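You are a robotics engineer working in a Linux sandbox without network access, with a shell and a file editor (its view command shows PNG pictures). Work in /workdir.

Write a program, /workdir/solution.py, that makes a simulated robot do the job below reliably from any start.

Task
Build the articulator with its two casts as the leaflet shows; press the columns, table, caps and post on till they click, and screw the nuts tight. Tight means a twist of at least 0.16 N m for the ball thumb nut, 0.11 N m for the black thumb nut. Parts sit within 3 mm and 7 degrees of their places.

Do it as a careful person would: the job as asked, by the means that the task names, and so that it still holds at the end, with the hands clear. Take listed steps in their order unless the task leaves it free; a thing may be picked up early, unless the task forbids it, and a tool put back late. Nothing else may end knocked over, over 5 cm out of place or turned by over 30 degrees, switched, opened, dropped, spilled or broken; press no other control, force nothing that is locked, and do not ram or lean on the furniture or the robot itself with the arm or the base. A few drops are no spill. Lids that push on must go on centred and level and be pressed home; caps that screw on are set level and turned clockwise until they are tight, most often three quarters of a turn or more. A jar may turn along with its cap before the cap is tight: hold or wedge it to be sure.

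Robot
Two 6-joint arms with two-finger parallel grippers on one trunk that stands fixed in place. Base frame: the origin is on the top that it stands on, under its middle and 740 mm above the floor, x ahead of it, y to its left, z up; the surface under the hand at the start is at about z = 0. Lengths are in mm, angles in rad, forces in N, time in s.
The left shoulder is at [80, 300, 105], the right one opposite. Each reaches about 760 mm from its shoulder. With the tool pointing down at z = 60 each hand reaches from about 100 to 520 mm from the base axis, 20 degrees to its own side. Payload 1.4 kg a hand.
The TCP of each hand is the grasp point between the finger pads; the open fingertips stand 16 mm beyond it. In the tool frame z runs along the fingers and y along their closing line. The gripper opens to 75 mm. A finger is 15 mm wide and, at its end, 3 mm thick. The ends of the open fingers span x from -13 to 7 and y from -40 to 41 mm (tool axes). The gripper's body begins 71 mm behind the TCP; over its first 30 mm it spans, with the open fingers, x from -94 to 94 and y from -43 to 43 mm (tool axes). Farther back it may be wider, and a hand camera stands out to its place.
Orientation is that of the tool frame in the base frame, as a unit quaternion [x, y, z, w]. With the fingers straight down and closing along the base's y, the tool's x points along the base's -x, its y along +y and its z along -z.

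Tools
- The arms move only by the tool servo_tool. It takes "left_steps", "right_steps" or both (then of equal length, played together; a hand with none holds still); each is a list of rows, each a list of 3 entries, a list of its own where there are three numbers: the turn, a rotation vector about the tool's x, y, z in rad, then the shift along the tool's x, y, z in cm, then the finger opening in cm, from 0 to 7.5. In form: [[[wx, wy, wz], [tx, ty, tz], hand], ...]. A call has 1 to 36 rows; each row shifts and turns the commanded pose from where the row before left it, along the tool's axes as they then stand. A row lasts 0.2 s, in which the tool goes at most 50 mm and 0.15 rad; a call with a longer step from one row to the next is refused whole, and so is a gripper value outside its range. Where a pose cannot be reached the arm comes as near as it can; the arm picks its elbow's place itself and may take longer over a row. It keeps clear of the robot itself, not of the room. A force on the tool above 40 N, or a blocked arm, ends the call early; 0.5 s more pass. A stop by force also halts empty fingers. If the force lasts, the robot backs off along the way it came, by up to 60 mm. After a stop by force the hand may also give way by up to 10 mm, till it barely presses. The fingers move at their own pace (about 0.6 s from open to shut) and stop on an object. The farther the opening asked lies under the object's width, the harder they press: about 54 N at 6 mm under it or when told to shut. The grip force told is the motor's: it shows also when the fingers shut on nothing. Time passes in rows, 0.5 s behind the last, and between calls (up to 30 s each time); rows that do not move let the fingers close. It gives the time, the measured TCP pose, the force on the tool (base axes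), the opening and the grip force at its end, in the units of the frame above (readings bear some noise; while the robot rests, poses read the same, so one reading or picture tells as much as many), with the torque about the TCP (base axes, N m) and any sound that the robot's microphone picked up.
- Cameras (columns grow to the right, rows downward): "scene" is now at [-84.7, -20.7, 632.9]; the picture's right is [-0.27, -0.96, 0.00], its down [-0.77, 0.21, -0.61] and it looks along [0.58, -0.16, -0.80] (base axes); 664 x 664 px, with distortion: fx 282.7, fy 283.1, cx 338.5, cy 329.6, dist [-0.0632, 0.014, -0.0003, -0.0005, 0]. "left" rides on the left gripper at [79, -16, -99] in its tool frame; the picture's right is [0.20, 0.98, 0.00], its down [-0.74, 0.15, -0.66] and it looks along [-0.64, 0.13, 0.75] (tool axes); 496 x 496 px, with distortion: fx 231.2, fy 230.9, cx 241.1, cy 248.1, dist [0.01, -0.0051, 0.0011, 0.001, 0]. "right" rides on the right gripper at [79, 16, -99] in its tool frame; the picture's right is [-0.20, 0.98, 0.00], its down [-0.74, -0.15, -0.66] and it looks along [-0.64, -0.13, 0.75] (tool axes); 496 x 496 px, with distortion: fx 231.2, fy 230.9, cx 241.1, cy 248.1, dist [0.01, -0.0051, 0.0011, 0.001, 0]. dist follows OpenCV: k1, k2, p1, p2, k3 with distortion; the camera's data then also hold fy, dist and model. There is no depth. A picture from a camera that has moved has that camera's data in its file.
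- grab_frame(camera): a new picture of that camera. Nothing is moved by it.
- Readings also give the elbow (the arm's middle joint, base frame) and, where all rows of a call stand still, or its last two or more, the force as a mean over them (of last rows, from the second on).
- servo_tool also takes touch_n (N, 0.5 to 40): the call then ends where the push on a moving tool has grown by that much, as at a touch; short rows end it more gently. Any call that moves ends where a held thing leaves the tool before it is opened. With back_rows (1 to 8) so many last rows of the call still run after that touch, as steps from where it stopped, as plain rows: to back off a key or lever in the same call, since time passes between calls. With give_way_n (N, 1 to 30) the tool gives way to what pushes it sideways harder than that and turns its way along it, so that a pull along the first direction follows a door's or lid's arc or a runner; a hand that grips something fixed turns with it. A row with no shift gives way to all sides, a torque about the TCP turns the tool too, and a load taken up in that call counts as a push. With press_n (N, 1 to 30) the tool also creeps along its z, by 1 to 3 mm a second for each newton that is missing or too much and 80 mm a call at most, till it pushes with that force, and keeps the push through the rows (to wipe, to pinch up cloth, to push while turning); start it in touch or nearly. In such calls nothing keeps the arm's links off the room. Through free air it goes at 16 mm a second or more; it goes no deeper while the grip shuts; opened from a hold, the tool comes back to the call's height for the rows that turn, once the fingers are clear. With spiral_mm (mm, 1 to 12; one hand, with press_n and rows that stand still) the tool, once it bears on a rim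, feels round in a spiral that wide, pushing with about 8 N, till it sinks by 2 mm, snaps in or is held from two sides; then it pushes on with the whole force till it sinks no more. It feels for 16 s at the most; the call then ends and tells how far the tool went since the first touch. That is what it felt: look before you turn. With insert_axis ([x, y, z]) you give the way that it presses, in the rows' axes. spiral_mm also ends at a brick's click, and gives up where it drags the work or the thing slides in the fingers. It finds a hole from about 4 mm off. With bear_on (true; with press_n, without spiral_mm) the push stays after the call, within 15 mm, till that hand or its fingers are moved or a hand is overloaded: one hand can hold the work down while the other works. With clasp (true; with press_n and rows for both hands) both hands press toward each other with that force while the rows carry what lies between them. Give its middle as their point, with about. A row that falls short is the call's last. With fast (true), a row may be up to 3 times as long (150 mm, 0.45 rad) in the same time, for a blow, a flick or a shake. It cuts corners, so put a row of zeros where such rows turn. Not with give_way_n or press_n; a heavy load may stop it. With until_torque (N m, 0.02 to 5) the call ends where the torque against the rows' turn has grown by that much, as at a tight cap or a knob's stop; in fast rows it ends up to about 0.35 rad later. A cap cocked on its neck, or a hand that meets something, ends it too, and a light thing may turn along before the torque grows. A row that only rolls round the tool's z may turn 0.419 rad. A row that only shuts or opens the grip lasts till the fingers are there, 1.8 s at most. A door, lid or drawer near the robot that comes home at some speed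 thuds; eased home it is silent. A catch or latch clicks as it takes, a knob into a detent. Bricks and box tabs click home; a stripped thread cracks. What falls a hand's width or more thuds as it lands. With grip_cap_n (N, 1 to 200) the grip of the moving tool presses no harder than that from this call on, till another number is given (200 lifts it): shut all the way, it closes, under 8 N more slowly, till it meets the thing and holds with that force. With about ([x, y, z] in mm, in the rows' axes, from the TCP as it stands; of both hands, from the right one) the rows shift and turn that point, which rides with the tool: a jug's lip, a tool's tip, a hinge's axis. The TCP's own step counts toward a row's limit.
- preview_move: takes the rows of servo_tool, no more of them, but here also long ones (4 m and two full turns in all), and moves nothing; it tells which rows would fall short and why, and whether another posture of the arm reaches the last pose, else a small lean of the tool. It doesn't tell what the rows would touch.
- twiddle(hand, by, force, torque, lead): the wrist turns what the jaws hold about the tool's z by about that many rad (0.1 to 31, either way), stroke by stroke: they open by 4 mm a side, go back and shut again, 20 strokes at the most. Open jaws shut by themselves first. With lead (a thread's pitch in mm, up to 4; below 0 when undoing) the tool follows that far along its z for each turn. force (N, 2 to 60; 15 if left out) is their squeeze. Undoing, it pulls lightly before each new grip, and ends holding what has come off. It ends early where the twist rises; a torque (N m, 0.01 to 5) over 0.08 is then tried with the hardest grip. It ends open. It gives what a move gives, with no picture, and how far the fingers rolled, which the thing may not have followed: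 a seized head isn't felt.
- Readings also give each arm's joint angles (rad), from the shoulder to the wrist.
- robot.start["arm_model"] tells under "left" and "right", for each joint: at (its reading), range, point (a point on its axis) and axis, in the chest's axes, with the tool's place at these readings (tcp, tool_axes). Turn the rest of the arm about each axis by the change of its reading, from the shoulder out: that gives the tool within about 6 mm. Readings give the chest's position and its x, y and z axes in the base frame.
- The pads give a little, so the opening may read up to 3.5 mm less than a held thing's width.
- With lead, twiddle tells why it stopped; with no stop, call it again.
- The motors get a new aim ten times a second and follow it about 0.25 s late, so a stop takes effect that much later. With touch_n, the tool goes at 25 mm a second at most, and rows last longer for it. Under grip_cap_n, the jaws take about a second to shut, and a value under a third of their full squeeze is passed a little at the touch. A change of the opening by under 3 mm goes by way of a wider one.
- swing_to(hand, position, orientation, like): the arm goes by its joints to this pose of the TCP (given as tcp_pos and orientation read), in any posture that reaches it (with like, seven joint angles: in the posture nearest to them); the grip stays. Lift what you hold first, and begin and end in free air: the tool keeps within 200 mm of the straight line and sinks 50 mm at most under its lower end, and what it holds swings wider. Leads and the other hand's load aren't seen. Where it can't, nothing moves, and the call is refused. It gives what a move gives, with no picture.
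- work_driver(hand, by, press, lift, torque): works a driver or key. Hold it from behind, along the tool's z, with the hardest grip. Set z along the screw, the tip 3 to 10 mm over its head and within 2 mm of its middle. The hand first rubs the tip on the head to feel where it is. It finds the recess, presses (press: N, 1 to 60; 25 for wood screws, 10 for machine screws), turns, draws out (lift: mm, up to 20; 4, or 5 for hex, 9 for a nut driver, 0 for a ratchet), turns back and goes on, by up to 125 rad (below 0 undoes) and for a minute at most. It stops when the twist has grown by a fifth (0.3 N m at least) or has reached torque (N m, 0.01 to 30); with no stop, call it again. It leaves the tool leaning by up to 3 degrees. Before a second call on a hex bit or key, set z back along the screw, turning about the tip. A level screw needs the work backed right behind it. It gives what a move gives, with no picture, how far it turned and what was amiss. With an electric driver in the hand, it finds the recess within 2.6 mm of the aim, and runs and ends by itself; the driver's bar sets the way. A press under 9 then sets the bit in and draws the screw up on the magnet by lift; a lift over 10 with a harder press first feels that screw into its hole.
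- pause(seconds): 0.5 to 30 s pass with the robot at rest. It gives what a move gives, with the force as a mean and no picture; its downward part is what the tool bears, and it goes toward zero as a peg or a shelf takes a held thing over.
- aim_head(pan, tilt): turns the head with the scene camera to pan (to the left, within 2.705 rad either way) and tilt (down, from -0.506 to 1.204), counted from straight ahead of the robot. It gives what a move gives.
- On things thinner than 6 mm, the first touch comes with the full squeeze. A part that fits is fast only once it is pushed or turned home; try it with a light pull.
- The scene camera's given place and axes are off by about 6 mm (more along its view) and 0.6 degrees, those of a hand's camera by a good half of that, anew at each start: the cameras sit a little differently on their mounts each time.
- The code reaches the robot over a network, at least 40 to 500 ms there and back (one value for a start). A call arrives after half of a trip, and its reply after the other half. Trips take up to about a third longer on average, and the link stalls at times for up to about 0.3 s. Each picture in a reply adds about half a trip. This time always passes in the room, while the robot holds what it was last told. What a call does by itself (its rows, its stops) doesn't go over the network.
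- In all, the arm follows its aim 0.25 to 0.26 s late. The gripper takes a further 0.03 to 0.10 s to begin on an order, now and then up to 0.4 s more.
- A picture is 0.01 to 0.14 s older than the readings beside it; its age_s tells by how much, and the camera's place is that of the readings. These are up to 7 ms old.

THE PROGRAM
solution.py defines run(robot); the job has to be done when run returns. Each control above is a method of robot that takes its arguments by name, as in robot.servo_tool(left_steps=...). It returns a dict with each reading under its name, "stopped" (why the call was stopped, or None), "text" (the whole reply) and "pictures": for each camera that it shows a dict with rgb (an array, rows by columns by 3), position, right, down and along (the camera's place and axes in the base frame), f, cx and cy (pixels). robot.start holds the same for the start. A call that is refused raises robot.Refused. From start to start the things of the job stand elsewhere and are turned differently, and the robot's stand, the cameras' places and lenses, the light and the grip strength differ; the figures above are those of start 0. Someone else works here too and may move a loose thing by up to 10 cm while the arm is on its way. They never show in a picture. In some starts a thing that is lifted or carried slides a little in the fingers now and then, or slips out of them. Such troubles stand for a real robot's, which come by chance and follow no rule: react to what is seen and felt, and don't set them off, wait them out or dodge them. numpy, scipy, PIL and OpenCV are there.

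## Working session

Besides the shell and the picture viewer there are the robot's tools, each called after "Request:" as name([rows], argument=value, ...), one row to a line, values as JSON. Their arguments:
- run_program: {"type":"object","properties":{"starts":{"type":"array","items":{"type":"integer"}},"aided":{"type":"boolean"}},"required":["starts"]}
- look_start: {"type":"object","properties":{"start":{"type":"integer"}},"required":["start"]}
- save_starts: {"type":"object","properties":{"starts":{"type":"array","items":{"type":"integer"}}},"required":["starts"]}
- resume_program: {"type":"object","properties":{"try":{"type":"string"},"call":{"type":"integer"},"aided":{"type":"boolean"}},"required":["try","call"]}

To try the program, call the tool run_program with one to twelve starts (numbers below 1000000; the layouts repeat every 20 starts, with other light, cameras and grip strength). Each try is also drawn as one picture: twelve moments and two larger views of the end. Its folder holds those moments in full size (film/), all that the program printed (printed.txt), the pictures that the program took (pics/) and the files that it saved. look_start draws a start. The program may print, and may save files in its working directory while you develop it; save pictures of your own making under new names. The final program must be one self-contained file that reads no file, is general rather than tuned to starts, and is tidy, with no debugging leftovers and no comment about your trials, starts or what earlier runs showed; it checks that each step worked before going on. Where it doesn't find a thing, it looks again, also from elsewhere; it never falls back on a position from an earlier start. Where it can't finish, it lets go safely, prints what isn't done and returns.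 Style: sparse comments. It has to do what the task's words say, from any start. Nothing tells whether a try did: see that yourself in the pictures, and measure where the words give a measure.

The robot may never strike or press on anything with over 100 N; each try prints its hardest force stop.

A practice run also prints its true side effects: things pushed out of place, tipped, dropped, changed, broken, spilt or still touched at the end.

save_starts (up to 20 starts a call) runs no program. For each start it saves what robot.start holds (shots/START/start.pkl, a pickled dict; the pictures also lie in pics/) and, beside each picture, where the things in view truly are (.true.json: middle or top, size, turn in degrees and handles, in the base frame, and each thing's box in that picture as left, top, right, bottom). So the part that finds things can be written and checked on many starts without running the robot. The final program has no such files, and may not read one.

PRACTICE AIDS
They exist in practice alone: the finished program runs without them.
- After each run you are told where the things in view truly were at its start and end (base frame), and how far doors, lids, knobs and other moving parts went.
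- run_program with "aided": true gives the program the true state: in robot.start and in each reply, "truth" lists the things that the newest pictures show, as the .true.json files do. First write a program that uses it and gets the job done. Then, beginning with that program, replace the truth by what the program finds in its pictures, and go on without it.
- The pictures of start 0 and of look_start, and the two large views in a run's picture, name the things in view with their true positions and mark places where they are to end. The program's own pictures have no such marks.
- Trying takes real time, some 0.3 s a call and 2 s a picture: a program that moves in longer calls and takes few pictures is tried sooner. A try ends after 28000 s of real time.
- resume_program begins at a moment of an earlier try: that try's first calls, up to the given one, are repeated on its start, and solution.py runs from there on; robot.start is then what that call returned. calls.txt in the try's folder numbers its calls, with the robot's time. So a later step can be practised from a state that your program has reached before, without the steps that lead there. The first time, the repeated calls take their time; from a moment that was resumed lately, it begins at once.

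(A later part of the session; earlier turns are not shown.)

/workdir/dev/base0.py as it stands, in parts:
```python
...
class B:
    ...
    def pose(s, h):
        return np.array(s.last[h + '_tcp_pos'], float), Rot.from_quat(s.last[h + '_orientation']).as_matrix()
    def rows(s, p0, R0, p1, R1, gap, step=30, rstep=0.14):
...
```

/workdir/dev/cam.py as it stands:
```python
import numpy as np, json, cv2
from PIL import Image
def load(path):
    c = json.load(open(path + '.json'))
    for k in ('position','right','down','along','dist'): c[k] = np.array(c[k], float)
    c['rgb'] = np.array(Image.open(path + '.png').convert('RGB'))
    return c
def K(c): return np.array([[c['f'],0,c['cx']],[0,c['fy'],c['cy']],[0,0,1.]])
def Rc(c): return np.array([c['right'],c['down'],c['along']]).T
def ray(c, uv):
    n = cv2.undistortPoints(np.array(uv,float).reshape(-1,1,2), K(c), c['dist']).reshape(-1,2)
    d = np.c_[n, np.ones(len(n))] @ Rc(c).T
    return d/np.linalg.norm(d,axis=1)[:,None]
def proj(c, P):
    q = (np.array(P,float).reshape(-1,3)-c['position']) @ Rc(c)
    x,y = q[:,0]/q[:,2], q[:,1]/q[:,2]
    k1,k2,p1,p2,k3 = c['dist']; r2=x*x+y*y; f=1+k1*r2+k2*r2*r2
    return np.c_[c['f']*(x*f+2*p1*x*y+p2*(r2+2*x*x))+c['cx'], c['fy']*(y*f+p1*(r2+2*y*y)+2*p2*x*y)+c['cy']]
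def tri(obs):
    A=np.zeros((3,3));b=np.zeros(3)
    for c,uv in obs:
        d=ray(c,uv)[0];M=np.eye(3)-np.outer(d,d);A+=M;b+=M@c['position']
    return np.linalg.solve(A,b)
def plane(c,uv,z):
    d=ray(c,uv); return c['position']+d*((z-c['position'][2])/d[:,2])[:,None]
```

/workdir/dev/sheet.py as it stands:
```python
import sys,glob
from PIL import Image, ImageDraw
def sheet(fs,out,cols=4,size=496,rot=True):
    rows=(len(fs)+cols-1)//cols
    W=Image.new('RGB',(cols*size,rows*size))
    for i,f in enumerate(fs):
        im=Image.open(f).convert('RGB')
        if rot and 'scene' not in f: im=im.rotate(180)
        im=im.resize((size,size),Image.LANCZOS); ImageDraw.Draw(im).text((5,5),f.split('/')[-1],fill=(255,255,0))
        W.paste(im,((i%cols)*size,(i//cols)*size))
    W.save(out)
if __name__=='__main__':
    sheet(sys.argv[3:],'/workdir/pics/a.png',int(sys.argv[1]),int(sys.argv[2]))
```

View /workdir/pics/a.png

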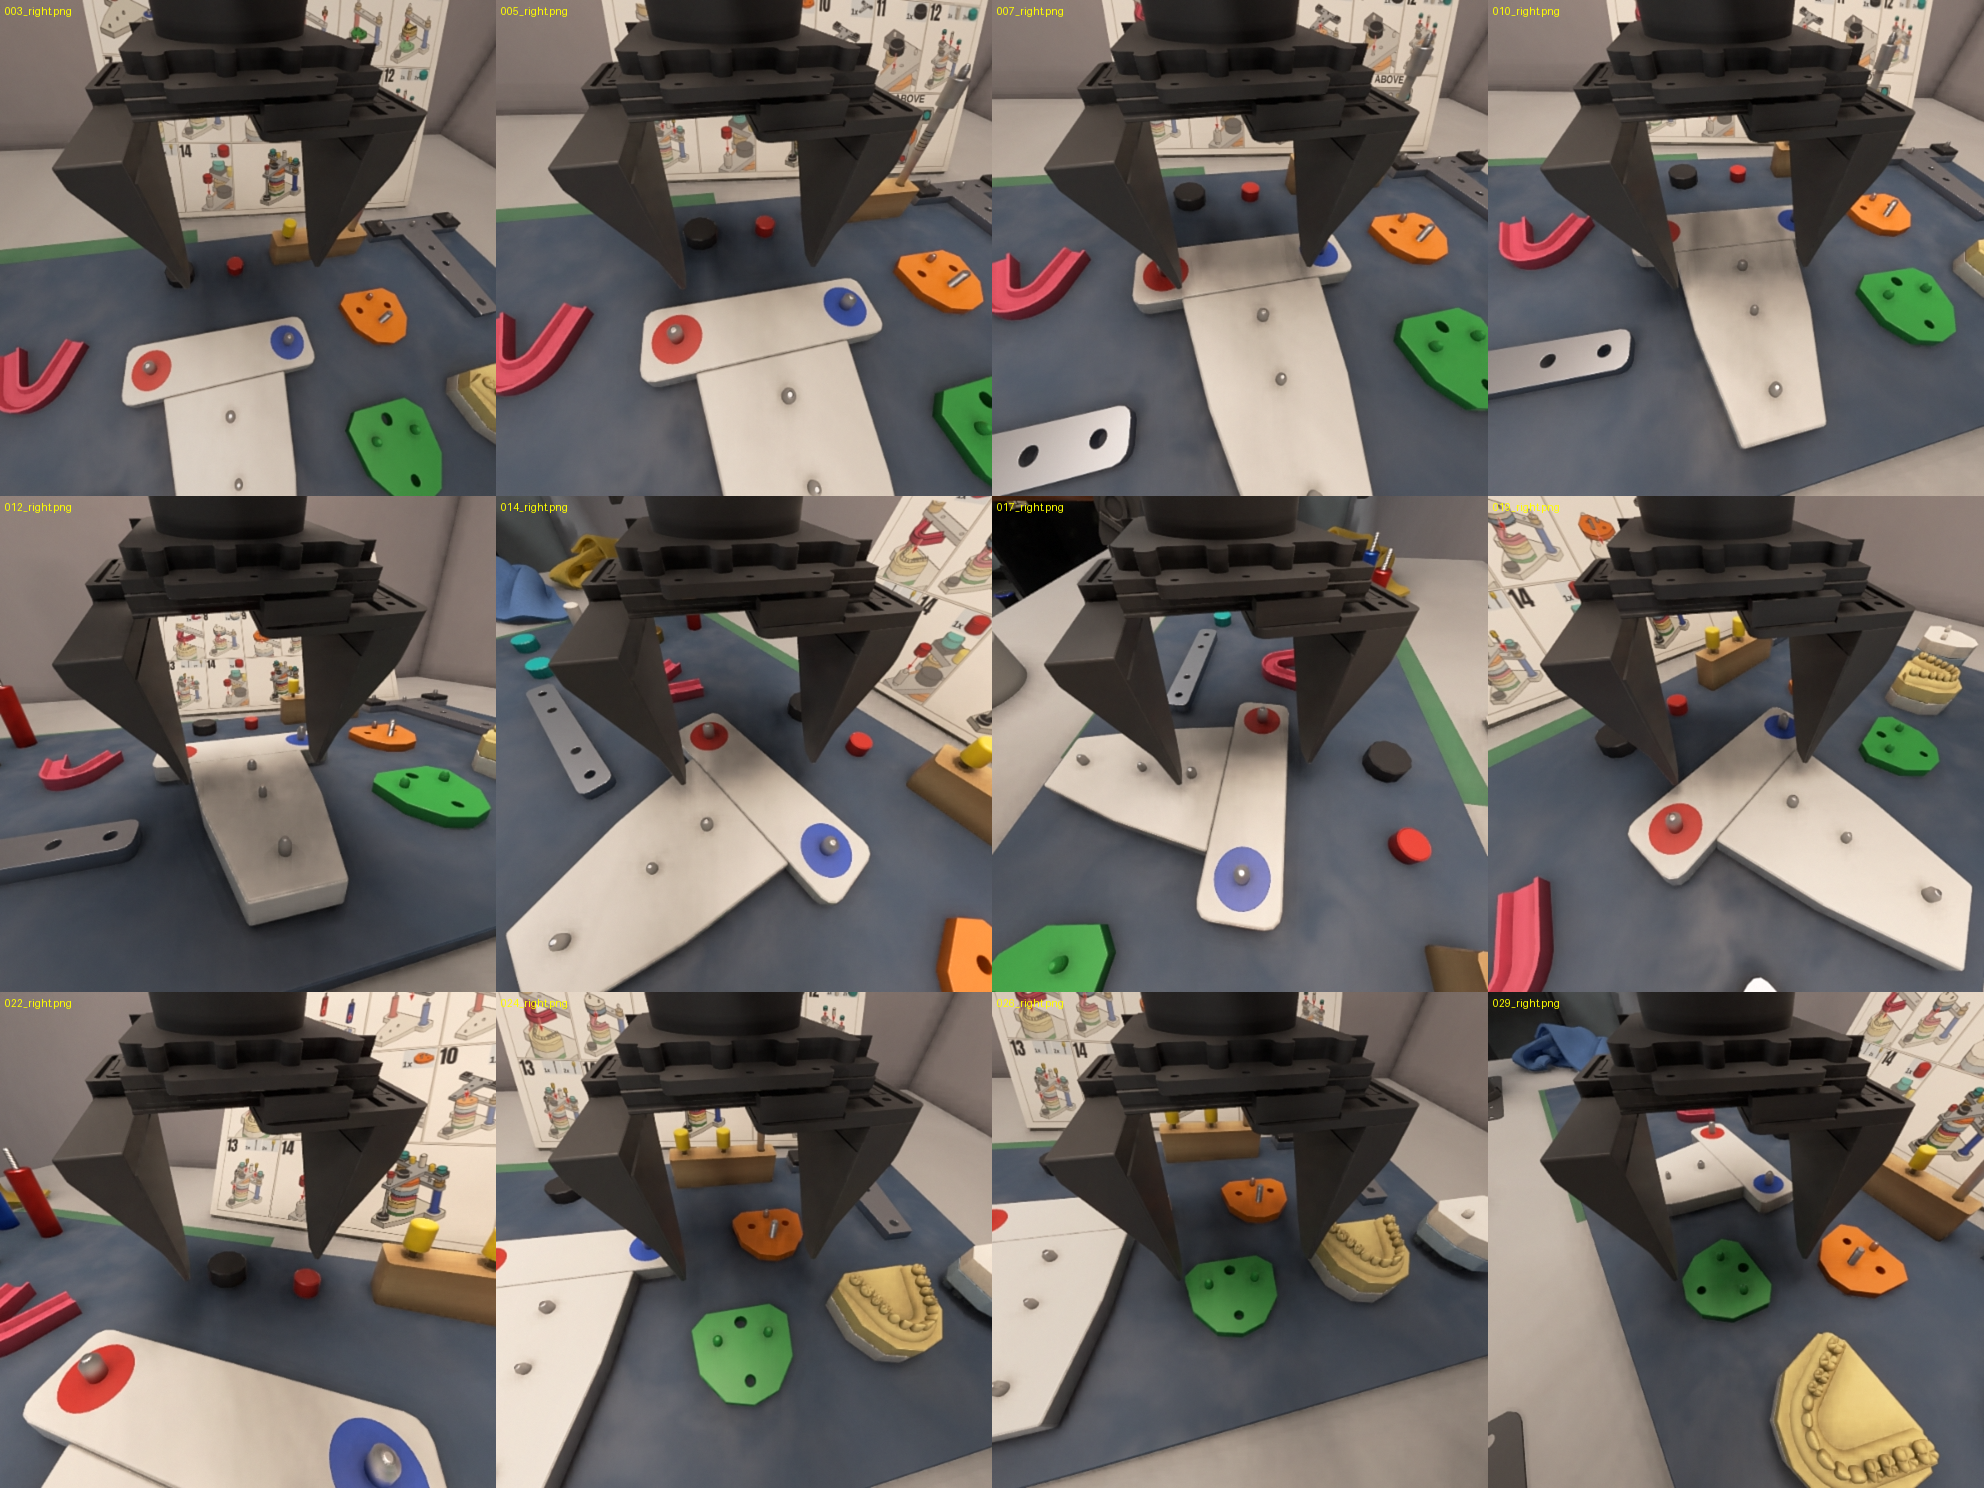

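```bash
cd /workdir; python3 dev/sheet.py 4 496 $(ls runs/005_start2/pics/*_right.png | sed -n '15,17p;19,27p'); cp pics/a.png pics/b.png;  python3 dev/sheet.py 4 496 $(ls runs/005_start2/pics/*_left.png | sed -n '2,4p;6p;8,9p;11,15p;18p')
```

```text
(no output)
```

View /workdir/pics/b.png

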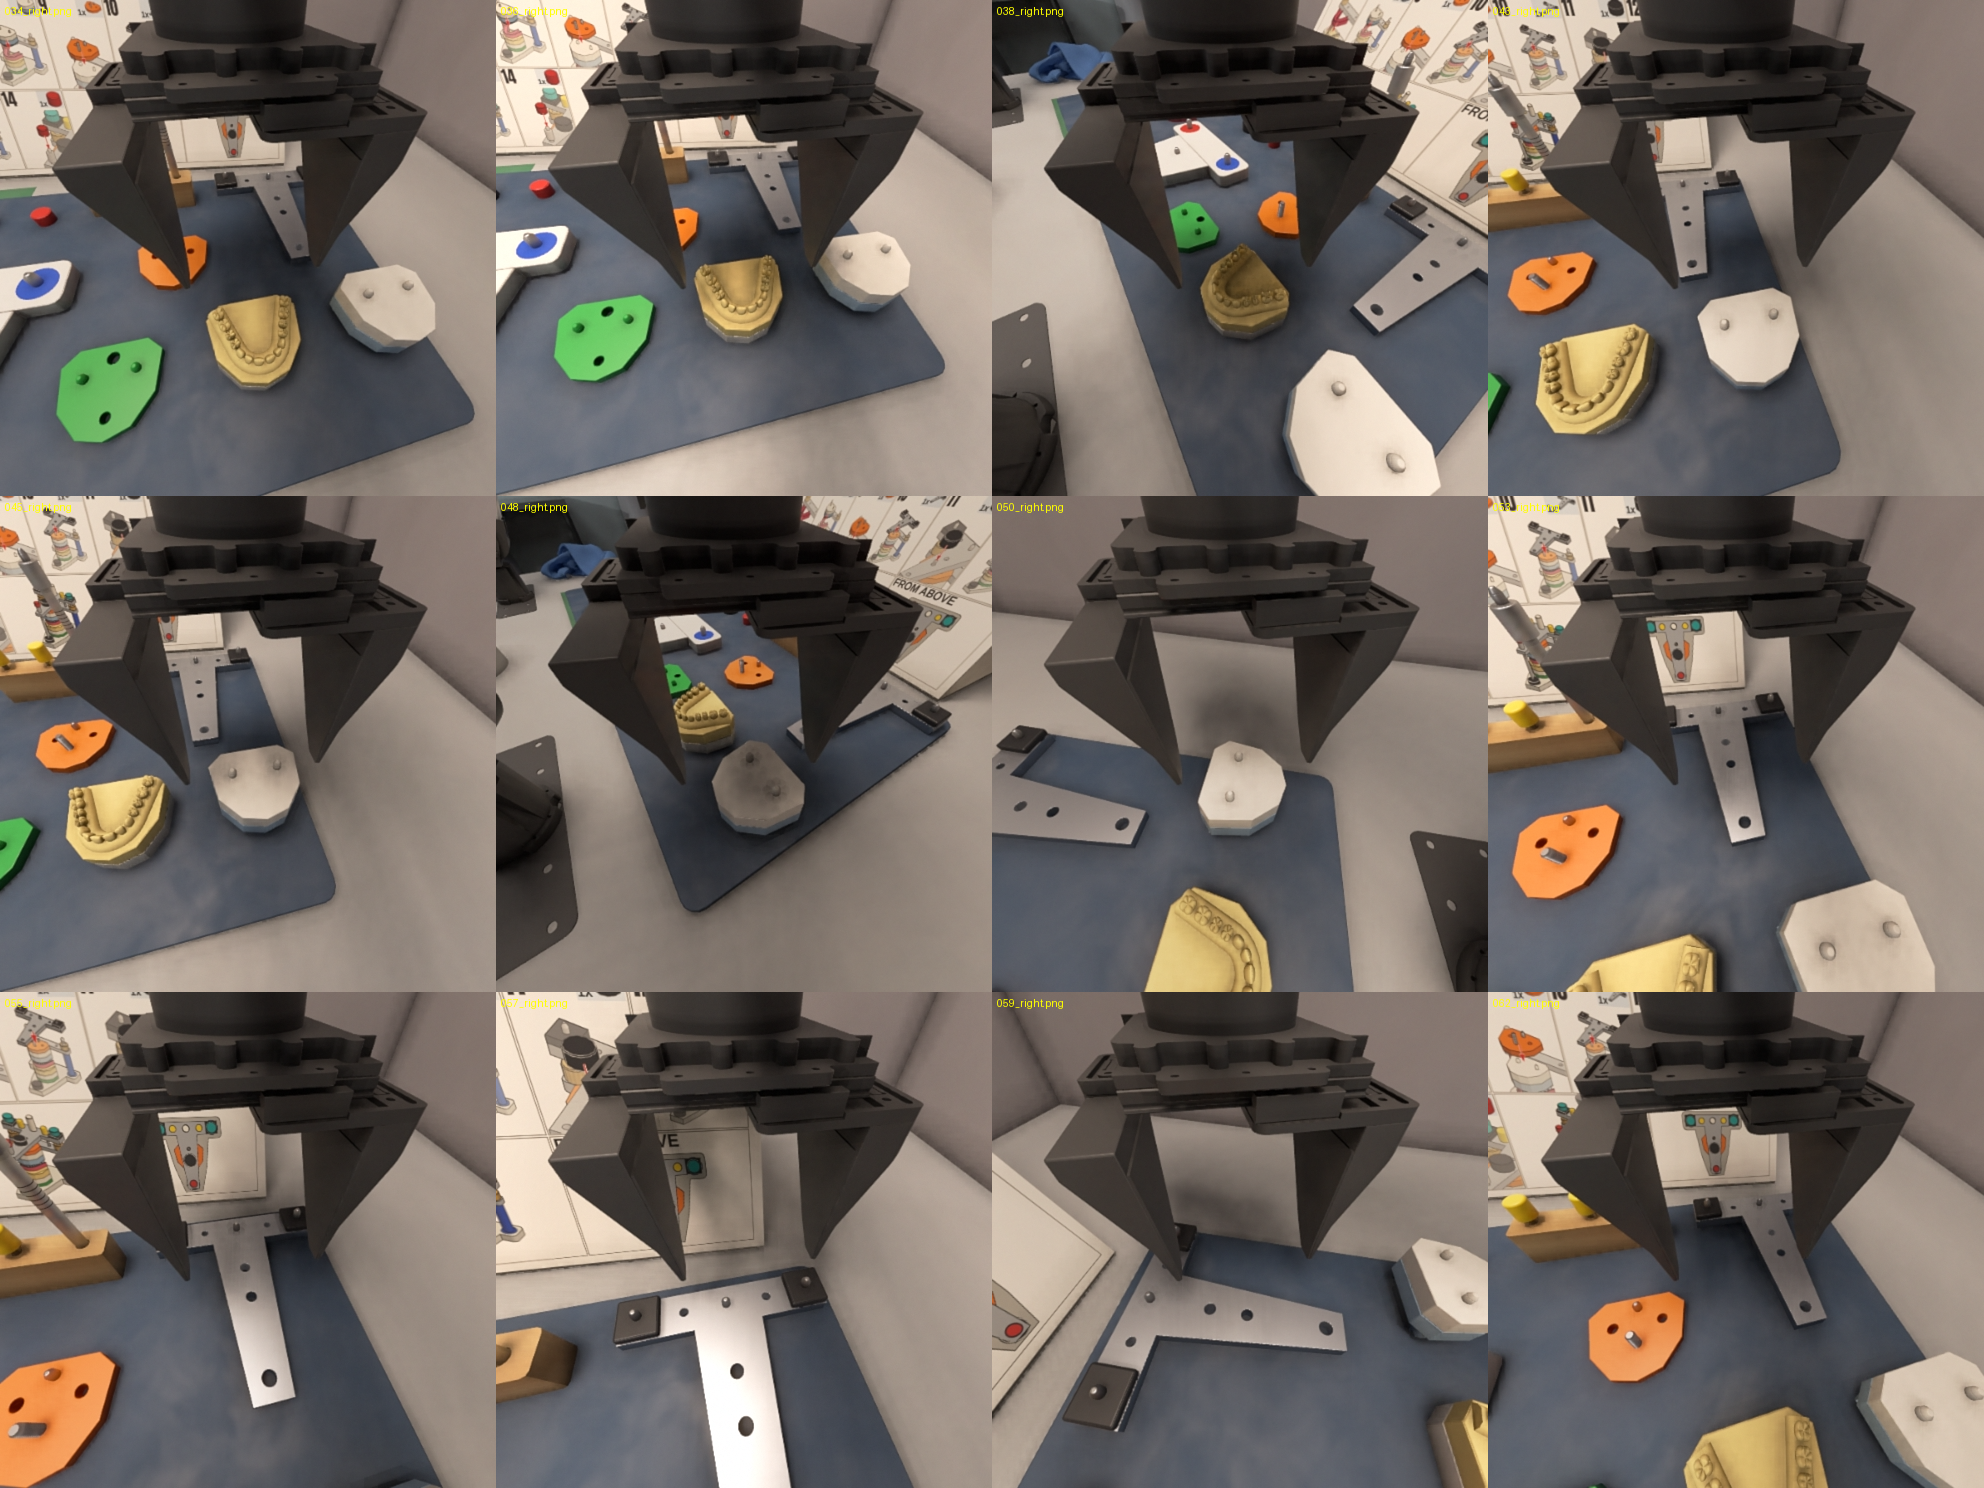

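View /workdir/pics/a.png

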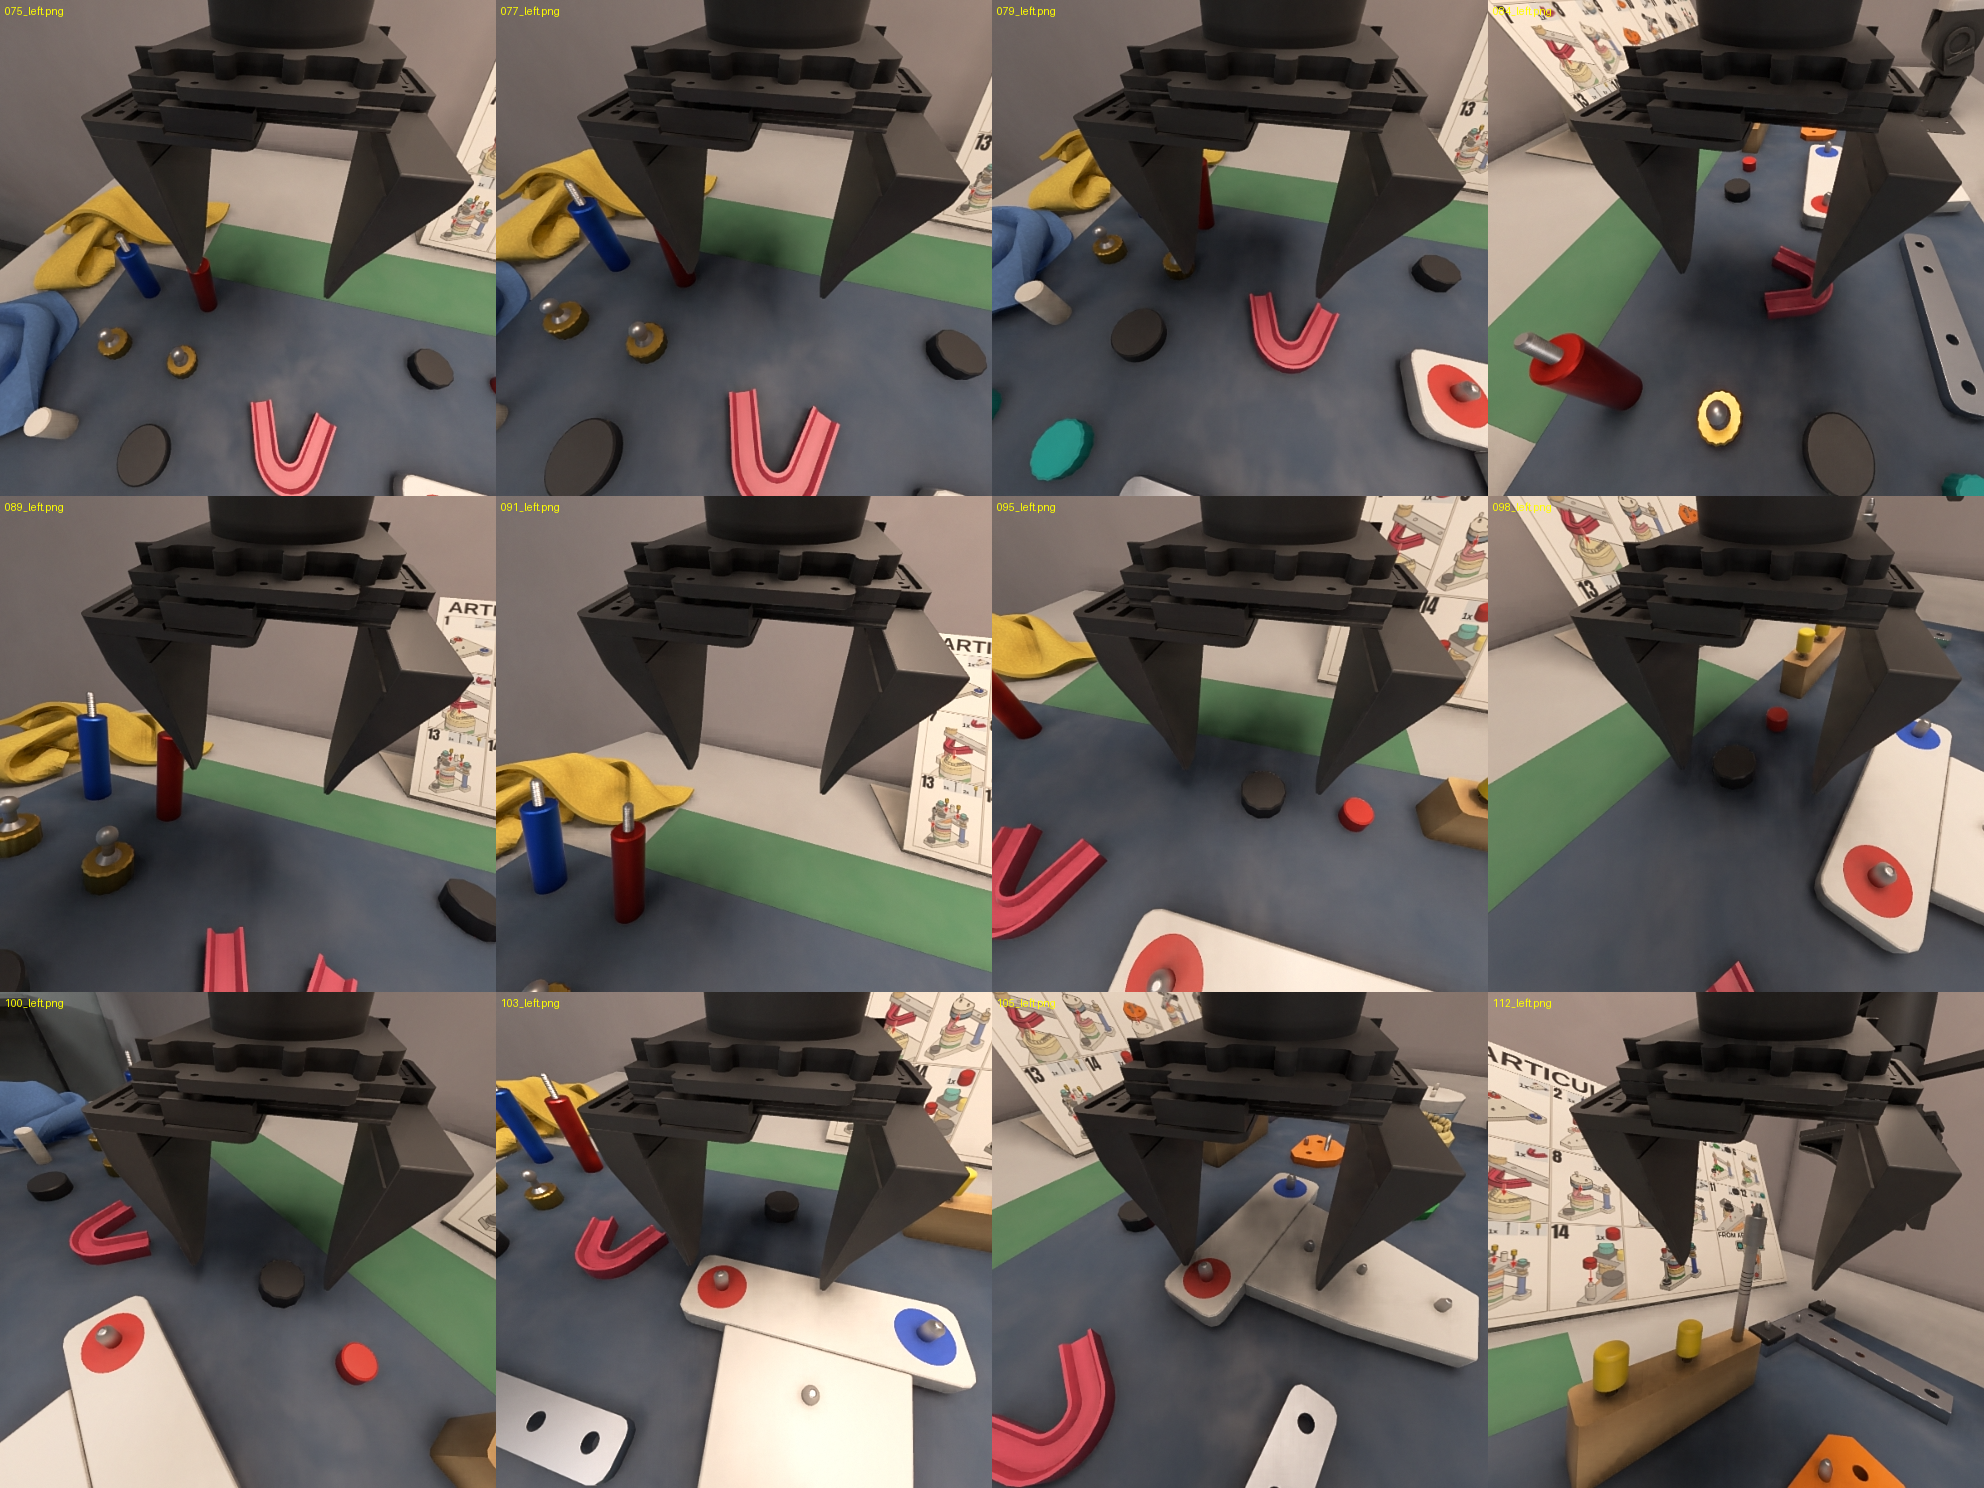

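```bash
cd /workdir/dev; cat > k0.py <<'EOF'
from cam import *
import pickle
from scipy.spatial.transform import Rotation as Rot
from scipy.optimize import least_squares
np.set_printoptions(precision=2,suppress=True,linewidth=160)
log=pickle.load(open('../runs/005_start2/log.pkl','rb'))
st=pickle.load(open('../shots/2/start.pkl','rb'))
J=[0,1,3,4,5,6]
def fk(h,q):
    m=st['arm_model'][h];T=np.eye(4)
    for k,i in enumerate(J):
        R=Rot.from_rotvec(np.array(m['axis'][i])/np.linalg.norm(m['axis'][i])*(q[k]-m['at'][i])).as_matrix();p=np.array(m['point'][i])
        E=np.eye(4);E[:3,:3]=R;E[:3,3]=p-R@p;T=T@E
    T0=np.eye(4);T0[:3,:3]=np.array(m['tool_axes']).T;T0[:3,3]=m['tcp'];T=T@T0;T[2,3]+=105
    return T
if __name__=='__main__':
  for l in log[::4]:
    h=l['h'];q=np.array(l['last'][h+'_joint angles'])[J];T=fk(h,q);c=l['pic']
    print(h,q,T[:3,3]-l['last'][h+'_tcp_pos'],T[:3,:3].T@(c['position']-T[:3,3]),np.degrees(Rot.from_matrix(T[:3,:3].T@Rc(c)).as_rotvec()),c['f'],c['cx'],c['cy'])
  obs=[dict(R=(151,370),B=(287,342),p1=(231,416),p2=(239,484),cap=(235,264),gr=(387,419),gf=(415,480)),
  dict(R=(677,339),B=(845,306),p1=(789,396),p2=(814,488),cap=(765,223),nut=(700,230)),
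  dict(p1=(1263,315),p2=(1281,379),cap=(1250,188),nut=(1189,192),bo=(1098,438),bi=(1028,455),gr=(1442,326)),
  dict(p1=(1742,265),p2=(1754,310),p3=(1775,388),bo=(1604,351),bi=(1548,360),gr=(1891,280),gf=(1929,324),cap=(1738,170),nut=(1683,172)),
  dict(p1=(252,765),p2=(263,792),p3=(285,847),bo=(110,835),bi=(54,845),gr=(411,776),gf=(457,804),nut=(204,723),cap=(251,719)),
  dict(R=(709,736),B=(826,850),p1=(707,824),p2=(652,868),p3=(560,941),bo=(590,774),bi=(576,750),cap=(860,741)),
  dict(R=(1262,720),B=(1242,879),p1=(1191,772),p2=(1142,767),p3=(1083,760),nut=(1388,758),cap=(1411,845)),
  dict(R=(1675,829),p1=(1792,801),p2=(1846,837),p3=(1931,893),cap=(1677,702),gr=(1889,727),gf=(1907,757)),
  dict(R=(95,1379),nut=(227,1263),cap=(307,1278)),
  dict(p1=(546,1306),p2=(523,1368),gr=(740,1322),gf=(750,1380)),
  dict(p1=(1049,1255),p2=(1031,1303),p3=(1000,1388),gr=(1229,1270),gf=(1239,1315)),
  dict(gr=(1743,1267),gf=(1701,1290),B=(1769,1184),R=(1712,1133))]
  P0=dict(R=(340,-15,22),B=(340,-125,22),p1=(300,-70,26),p2=(270,-70,26),p3=(230,-70,26),cap=(405,-110,22),nut=(405,-50,22),gr=(240,-200,16),gf=(210,-200,16),bo=(230,0,18),bi=(230,25,18))
  names=list(P0)
  def camof(i,x):
    l=log[i];q=np.array(l['last']['right_joint angles'])[J];c=dict(l['pic']);T=fk('right',q)
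    C=np.eye(4);C[:3,:3]=Rc(c);C[:3,3]=c['position']
    M=np.eye(4);M[:3,:3]=Rot.from_rotvec(x[9:12]).as_matrix();M[:3,3]=x[6:9]
    C=fk('right',q+x[:6])@M@np.linalg.inv(T)@C
    c['position']=C[:3,3];c['right'],c['down'],c['along']=C[:3,:3].T
    return c
  def res(x):
    P=x[12:].reshape(-1,3);r=[]
    for i,o in enumerate(obs):
        c=camof(i,x)
        for n,(a,b) in o.items(): r+=list(proj(c,P[names.index(n)])[0]-(495-a%496,495-b%496))
    g=lambda n:P[names.index(n)]
    r+=list((g('nut')-P0['nut'])*3)+[3*(g('bo')[0]-230),3*(g('bo')[2]-18),3*(g('gr')[1]+200),3*(g('gf')[1]+200),3*(g('R')[2]-g('B')[2])]
    return np.r_[r,x[:6]/.05,x[6:9]/2.5,x[9:12]/.005]
  s=least_squares(res,np.r_[np.zeros(12),np.ravel([P0[n] for n in names])],x_scale='jac')
  print(np.degrees(s.x[:6]),s.x[6:9],np.degrees(s.x[9:12]),np.sqrt(np.mean(s.fun**2)))
  for n,p in zip(names,s.x[12:].reshape(-1,3)): print(n,p)
  for i in range(12):
    c=camof(i,s.x);print(c['position']-log[i]['pic']['position'],np.degrees(Rot.from_matrix(Rc(c)@Rc(log[i]['pic']).T).as_rotvec()))
  print(s.fun)
  np.save('x0.npy',s.x)
EOF
python3 k0.py
```

```text
right [0.56 0.38 1.35 1.41 1.57 0.56] [ 0.05 -0.35 -0.  ] [ 78.83  16.86 -99.11] [-29.66 -36.21  96.81] 231.2 241.1 248.1
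right [ 1.02 -0.05  2.13  0.82  1.94  0.98] [-0.34 -0.24 -0.34] [ 78.73  16.93 -98.78] [-29.57 -36.38  96.9 ] 231.2 241.1 248.1
right [0.62 0.33 1.7  0.77 1.61 0.12] [0.3  0.19 0.46] [ 79.22  16.32 -99.21] [-29.43 -36.25  96.78] 231.2 241.1 248.1
right [ 0.31 -0.24  2.29  1.07  1.57  1.34] [0.66 0.16 0.1 ] [ 79.01  15.98 -98.95] [-29.42 -36.27  96.87] 231.2 241.1 248.1
right [-0.2  -0.32  2.27  1.18  1.57  1.  ] [0.05 0.02 0.11] [ 78.99  16.52 -99.39] [-29.52 -36.22  96.88] 231.2 241.1 248.1
right [-0.63 -0.14  2.12  1.17  1.58  0.58] [-0.16 -0.08 -0.01] [ 79.27  16.83 -99.33] [-29.61 -36.16  96.9 ] 231.2 241.1 248.1
right [-0.36  0.31  1.68  1.15  1.57  0.85] [0.29 0.08 0.1 ] [ 79.52  16.05 -98.68] [-29.57 -36.19  96.91] 231.2 241.1 248.1
right [0.07 0.1  2.   1.31 1.51 1.13] [-0.31 -0.12 -0.39] [ 79.01  16.93 -99.71] [-29.62 -36.13  96.87] 231.2 241.1 248.1
left [0.41 0.05 2.   1.1  1.57 0.41] [-0.09 -0.13  0.1 ] [ 78.88 -16.36 -99.21] [-34.44 -28.    74.72] 231.2 241.1 248.1
left [ 0.46 -0.19  2.2   0.65  1.79  0.41] [ 0.06 -0.4   0.18] [ 79.29 -16.32 -99.29] [-34.36 -27.99  74.73] 231.2 241.1 248.1
left [ 0.78  0.52  1.47  1.15  1.57 -0.43] [ 0.13  0.33 -0.18] [ 78.68 -16.15 -99.4 ] [-34.35 -27.99  74.93] 231.2 241.1 248.1
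left [0.91 0.59 1.26 1.28 1.57 0.02] [ 0.05 -0.27 -0.12] [ 78.48 -15.96 -99.22] [-34.37 -27.9   74.69] 231.2 241.1 248.1
[-0.78 -0.3   0.64  0.96  1.24  0.99] [ 2.06 -0.37 -1.29] [0.63 0.36 0.01] 1.7046702863818155
R [307.73 -30.18  27.65]
B [ 304.82 -141.75   27.45]
p1 [264.28 -85.31  30.51]
p2 [230.3  -84.61  30.03]
p3 [188.15 -83.82  30.19]
cap [ 399.83 -113.05   21.83]
nut [404.67 -51.03  21.73]
gr [ 236.8  -199.73   17.38]
gf [ 203.95 -199.99   12.84]
bo [229.27   2.95  18.47]
bi [228.85  28.97  21.5 ]
[-1.14 -3.21  1.01] [-2.37  0.81 -1.77]
[-0.65 -3.61  0.84] [-2.4   0.69 -1.78]
[-0.57 -3.35  0.47] [-2.41  0.58 -1.77]
[-0.29 -3.08  0.06] [-2.43  0.42 -1.77]
[ 0.6  -3.83 -2.01] [-1.89  0.02 -2.24]
[-3.06 -6.31  3.77] [-2.43 -0.33 -1.77]
[-2.36 -9.94  4.57] [-1.94 -0.84 -1.75]
[ 1.82 -3.69 -1.84] [-2.04  1.   -1.77]
[-3.76 -5.43  1.  ] [-2.1   0.58 -2.35]
[-3.69 -1.95  1.32] [-2.27  1.11 -1.78]
[-3.38 -1.69  0.89] [-2.31  1.02 -1.76]
[-5.82 -5.81  3.7 ] [-2.34 -0.15 -1.77]
[  0.26  -0.76  -1.07  -0.18   0.33  -1.76  -0.01  -2.27  -0.14  -0.03  -1.16  -1.11   1.33   1.27   0.6    1.26  -0.63   1.05   0.17   1.12  -0.49   0.81
  -0.46   0.38   2.3    1.72   0.56   1.11   0.65   1.01  -0.02   0.17   2.21   0.29   1.45   2.2    1.11   0.29  -0.38   0.63  -0.36   0.47  -0.23   0.6
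  -0.53  -0.2    0.1    0.71  -0.28  -0.34  -5.63   0.12   4.25   0.63   0.16   0.3    2.28   0.19  -0.63   0.2   -0.7    0.01  -1.7    0.16  -1.87  -3.83
  -1.8   -0.89  -0.76   2.84   2.6   -1.74   1.3   -0.14  -0.19   0.76   0.81   0.94   0.24   2.1    0.91   1.74   0.41   1.46   0.17   0.81  -1.91   1.51
   0.59   1.18   0.54   1.    -0.24  -1.9    1.11  -0.53   0.14  -1.02   0.29  -0.4    0.58  -0.14  -2.42  -0.84  -0.42  -0.99  -0.87  -0.97  -0.75  -0.25
   0.2   -0.5    1.33  -0.62  -0.02   1.03   8.02  -5.72 -11.65   2.8   -0.32   0.08   2.89  -1.68   1.73  -2.15  -0.28  -0.76  -0.04  -0.38   0.27  -0.07
  -0.27   0.6   -0.73  -0.6   -0.83  -0.44   0.67  -0.05   0.08  -0.1   -0.04  -0.53   0.36  -0.    -2.72  -2.57   0.86  -0.08  -0.28  -0.9   -1.    -3.08
  -0.81  -2.2    1.42   0.8    0.03   0.6   -0.27  -0.1    0.22   0.34   0.43   0.35   0.83  -0.15  -0.52   2.19   1.25   0.05]
```

```bash
cd /workdir; python3 dev/sheet.py 4 496 $(ls runs/005_start2/pics/*_right.png | sed -n '27,31p') runs/005_start2/film/0[67]*.png; sed -n 50,66p runs/005_start2/calls.txt; python3 -c "
import pickle
log=pickle.load(open('runs/005_start2/log.pkl','rb'))
for l in log[25:30]: print([x for x in l['last']['text'].split('\n') if not x.startswith(('left','chest','head'))])
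"
```

```text
50 55.9 s servo_tool
51 56.0 s grab_frame
52 58.4 s servo_tool
53 58.4 s grab_frame
54 59.6 s servo_tool
55 59.7 s grab_frame
56 62.2 s servo_tool
57 62.3 s grab_frame
58 66.3 s servo_tool
59 66.4 s grab_frame
60 68.8 s servo_tool
61 68.8 s grab_frame
62 70.2 s servo_tool
63 71.6 s servo_tool
64 71.6 s grab_frame
65 72.6 s servo_tool
66 72.7 s grab_frame
['time: 58.4', 'right_tcp_pos: [331.4, -306.4, 80.1]', 'right_orientation: [0.019, 1.0, -0.014, 0.002]', 'right_force: [-0.6, -7.6, 2.1]', 'right_moment: [0.72, -0.24, -0.55]', 'right_finger_gap: 74.2', 'right_gripper_force: 0.0', 'right_joint angles: [-0.01, 0.176, 0.0, 1.812, 1.15, 1.599, 0.028]', 'right_elbow: [126.3, -300.8, 365.7]', "right joints allow a turn about the tool's z of: [2.094, -2.094]"]
['time: 59.6', 'right_tcp_pos: [332.0, -307.1, 87.1]', 'right_orientation: [0.068, 0.991, -0.114, 0.015]', 'right_force: [4.6, -3.2, 5.1]', 'right_moment: [0.4, -0.34, -0.49]', 'right_finger_gap: 73.4', 'right_gripper_force: 0.1', 'right_joint angles: [0.079, 0.173, 0.0, 1.798, 1.175, 1.801, 0.216]', 'right_elbow: [125.8, -294.0, 362.3]', "right joints allow a turn about the tool's z of: [1.92, -2.269]", 'stops so far: 1, the hardest at 48 N', 'stopped in row 3 (right hand): the force on the tool passed its limit at 48 N (the readings are from after the stop); the commanded pose is now the measured one']
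['time: 62.2', 'right_tcp_pos: [374.3, -241.4, 83.2]', 'right_orientation: [-0.531, 0.837, -0.075, 0.106]', 'right_force: [18.0, -13.9, 9.0]', 'right_moment: [1.58, 1.22, -1.75]', 'right_finger_gap: 72.8', 'right_gripper_force: 0.1', 'right_joint angles: [0.335, 0.082, 0.0, 1.92, 0.897, 1.667, -0.808]', 'right_elbow: [97.6, -286.8, 369.2]', "right joints allow a turn about the tool's z of: [3.142, -1.047]", 'stops so far: 1, the hardest at 48 N']
['time: 66.3', 'right_tcp_pos: [263.8, -236.0, 73.4]', 'right_orientation: [0.507, 0.851, -0.048, -0.128]', 'right_force: [4.4, 1.1, 0.2]', 'right_moment: [-0.07, -0.02, 0.07]', 'right_finger_gap: 74.7', 'right_gripper_force: 0.0', 'right_joint angles: [0.065, 0.098, 0.0, 1.997, 1.314, 1.506, 1.133]', 'right_elbow: [106.7, -298.1, 372.4]', "right joints allow a turn about the tool's z of: [0.873, -3.491]", 'stops so far: 1, the hardest at 48 N']
['time: 68.8', 'right_tcp_pos: [327.8, -199.1, 119.4]', 'right_orientation: [0.007, 0.985, 0.001, 0.17]', 'right_force: [2.8, 0.5, 0.8]', 'right_moment: [0.06, 0.06, -0.04]', 'right_finger_gap: 74.7', 'right_gripper_force: 0.2', 'right_joint angles: [0.377, -0.087, 0.0, 1.925, 0.983, 1.695, 0.372]', 'right_elbow: [57.2, -299.8, 365.5]', "right joints allow a turn about the tool's z of: [1.745, -2.618]", 'stops so far: 1, the hardest at 48 N']
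```

View /workdir/pics/a.png

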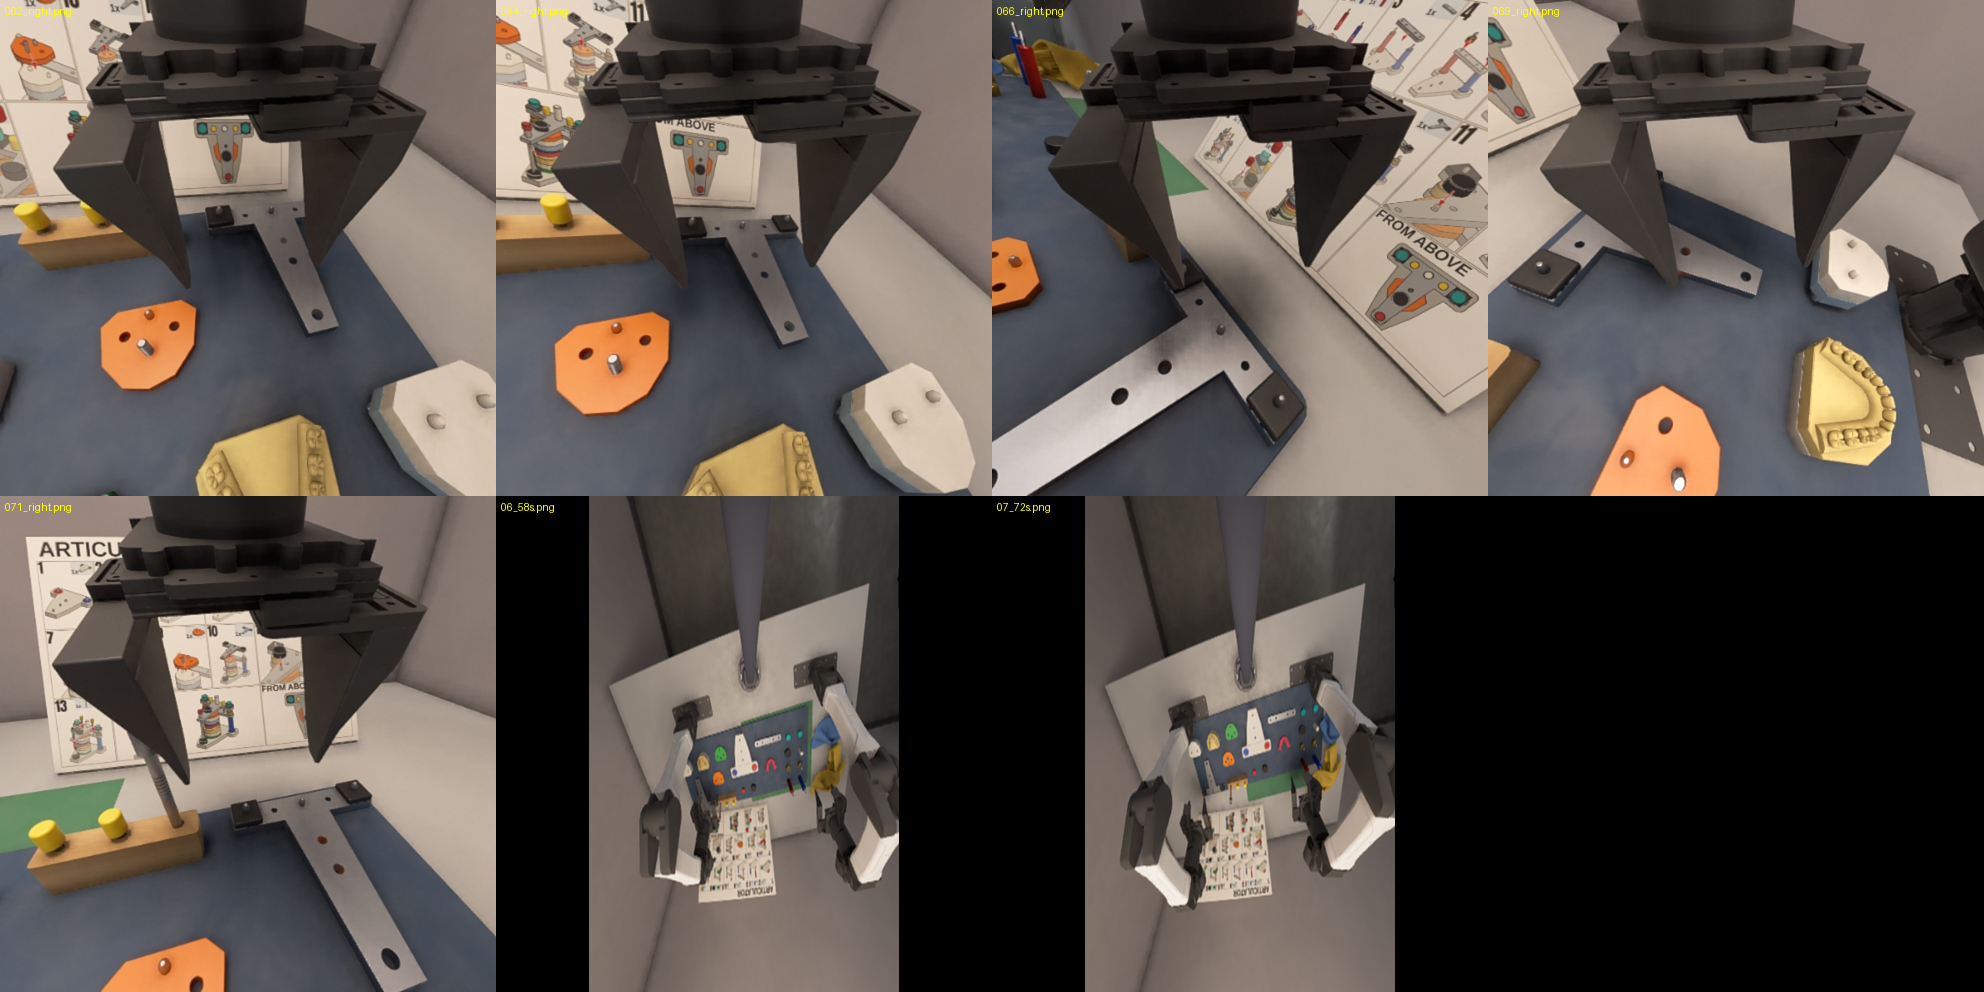

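```bash
cd /workdir; cat > dev/base0.py <<'EOF'
import numpy as np, cv2, json, pickle, os, time
from scipy.spatial.transform import Rotation as Rot
np.set_printoptions(precision=2,suppress=True,linewidth=160)
DOWN = np.array([[-1., 0, 0], [0, 1, 0], [0, 0, -1]])
def Rz(a): return Rot.from_euler('z', a, degrees=True).as_matrix()
def Ry(a): return Rot.from_euler('y', a, degrees=True).as_matrix()
def Rx(a): return Rot.from_euler('x', a, degrees=True).as_matrix()
def ori(yaw=0, pitch=0, roll=0):
    return Rz(yaw) @ Ry(-pitch) @ DOWN @ Rz(roll)

class B:
    def __init__(s, robot):
        s.r = robot; s.last = robot.start
        s.gap = {h: 7.5 for h in ('left', 'right')}
        s.cmd = {h: s.pose(h) for h in s.gap}
        s.log = []
    def pose(s, h):
        return np.array(s.last[h + '_tcp_pos'], float), Rot.from_quat(s.last[h + '_orientation']).as_matrix()
    def rows(s, p0, R0, p1, R1, gap, step=30, rstep=0.14):
        rv = Rot.from_matrix(R0.T @ R1).as_rotvec()
        n = int(max(1, np.ceil(np.linalg.norm(p1 - p0) / step), np.ceil(np.linalg.norm(rv) / rstep)))
        out = []; R = R0
        for i in range(n):
            out.append([list(rv / n), list(R.T @ (p1 - p0) / n / 10), gap])
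            R = R @ Rot.from_rotvec(rv / n).as_matrix()
        return out
    def go(s, h, p, R, step=30, still=0, **k):
        p0, R0 = s.cmd[h]
        rows = s.rows(p0, R0, np.array(p, float), R, s.gap[h], step) + [[[0, 0, 0], [0, 0, 0], s.gap[h]]] * still
        s.last = s.r.servo_tool(**{h + '_steps': rows}, **k)
        p1, R1 = s.pose(h)
        s.cmd[h] = (np.array(p, float), R)
        extra = [l for l in s.last['text'].split('\n') if not l.startswith(('left_', 'right_', 'chest', 'head', 'time')) and 'joints allow' not in l]
        if s.last['stopped'] or 'out of reach' in s.last['text']: s.cmd[h] = p1, R1
        print(h[0], np.round(p, 1), 'err', p1 - p, np.degrees(Rot.from_matrix(R1 @ R.T).as_rotvec()), s.last[h + '_force'], s.last[h + '_finger_gap'], s.last['time'], extra)
        return s.last
    def shot(s, h):
        r = s.r.grab_frame(camera=h)
        s.log.append(dict(h=h, last={k: v for k, v in s.last.items() if k != 'pictures'}, pic=r['pictures'][h]))
    def save(s):
        pickle.dump(dict(start=s.r.start, log=s.log), open('log.pkl', 'wb'))
EOF
cat dev/base0.py > solution.py; cat >> solution.py <<'EOF'

def run(robot):
    b = B(robot)
    t0 = time.time()
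    b.go('right', [300, -200, 150], ori(0, 0))
    b.go('right', [270, -70, 150], ori(0, 0))
    b.go('left', [300, 250, 200], ori(-30, 30))
    b.go('left', [250, 110, 270], ori(-90, 60))
    for yaw in (0, 45, 90, 135, -45):
        b.go('right', [270, -70, 150], ori(yaw, 0))
        b.shot('left')
    b.go('left', [300, 280, 200], ori(-30, 30))
    b.go('right', [330, -85, 60], ori(0, 0))
    for g in (7.5, 6, 4.5, 3, 1.5, 0.5):
        b.gap['right'] = g
        b.go('right', [270, -85, 60], ori(0, 0), still=3)
        b.shot('right')
    print('wall', time.time() - t0)
    p = np.array([270, -85, 90.])
    b.go('right', p, ori(0, 0))
    b.go('right', p, ori(0, 0))
    for ax in range(3):
        for d in (0.5, 0.5, 0.5, 0.5, 1, 1, -0.5, -0.5, -0.5, -0.5, -1, -1):
            p[ax] += d
            b.go('right', p, ori(0, 0))
    print('wall', time.time() - t0)
    for i in range(8):
        b.go('right', p - [0, 0, 3 * i], ori(0, 0))
    b.go('right', p - [0, 0, 21], ori(0, 0), still=10)
    b.go('right', p, ori(0, 0), step=2)
    b.go('right', p - [0, 0, 21], ori(0, 0), step=2)
    b.save()
EOF
```

```text
(no output)
```

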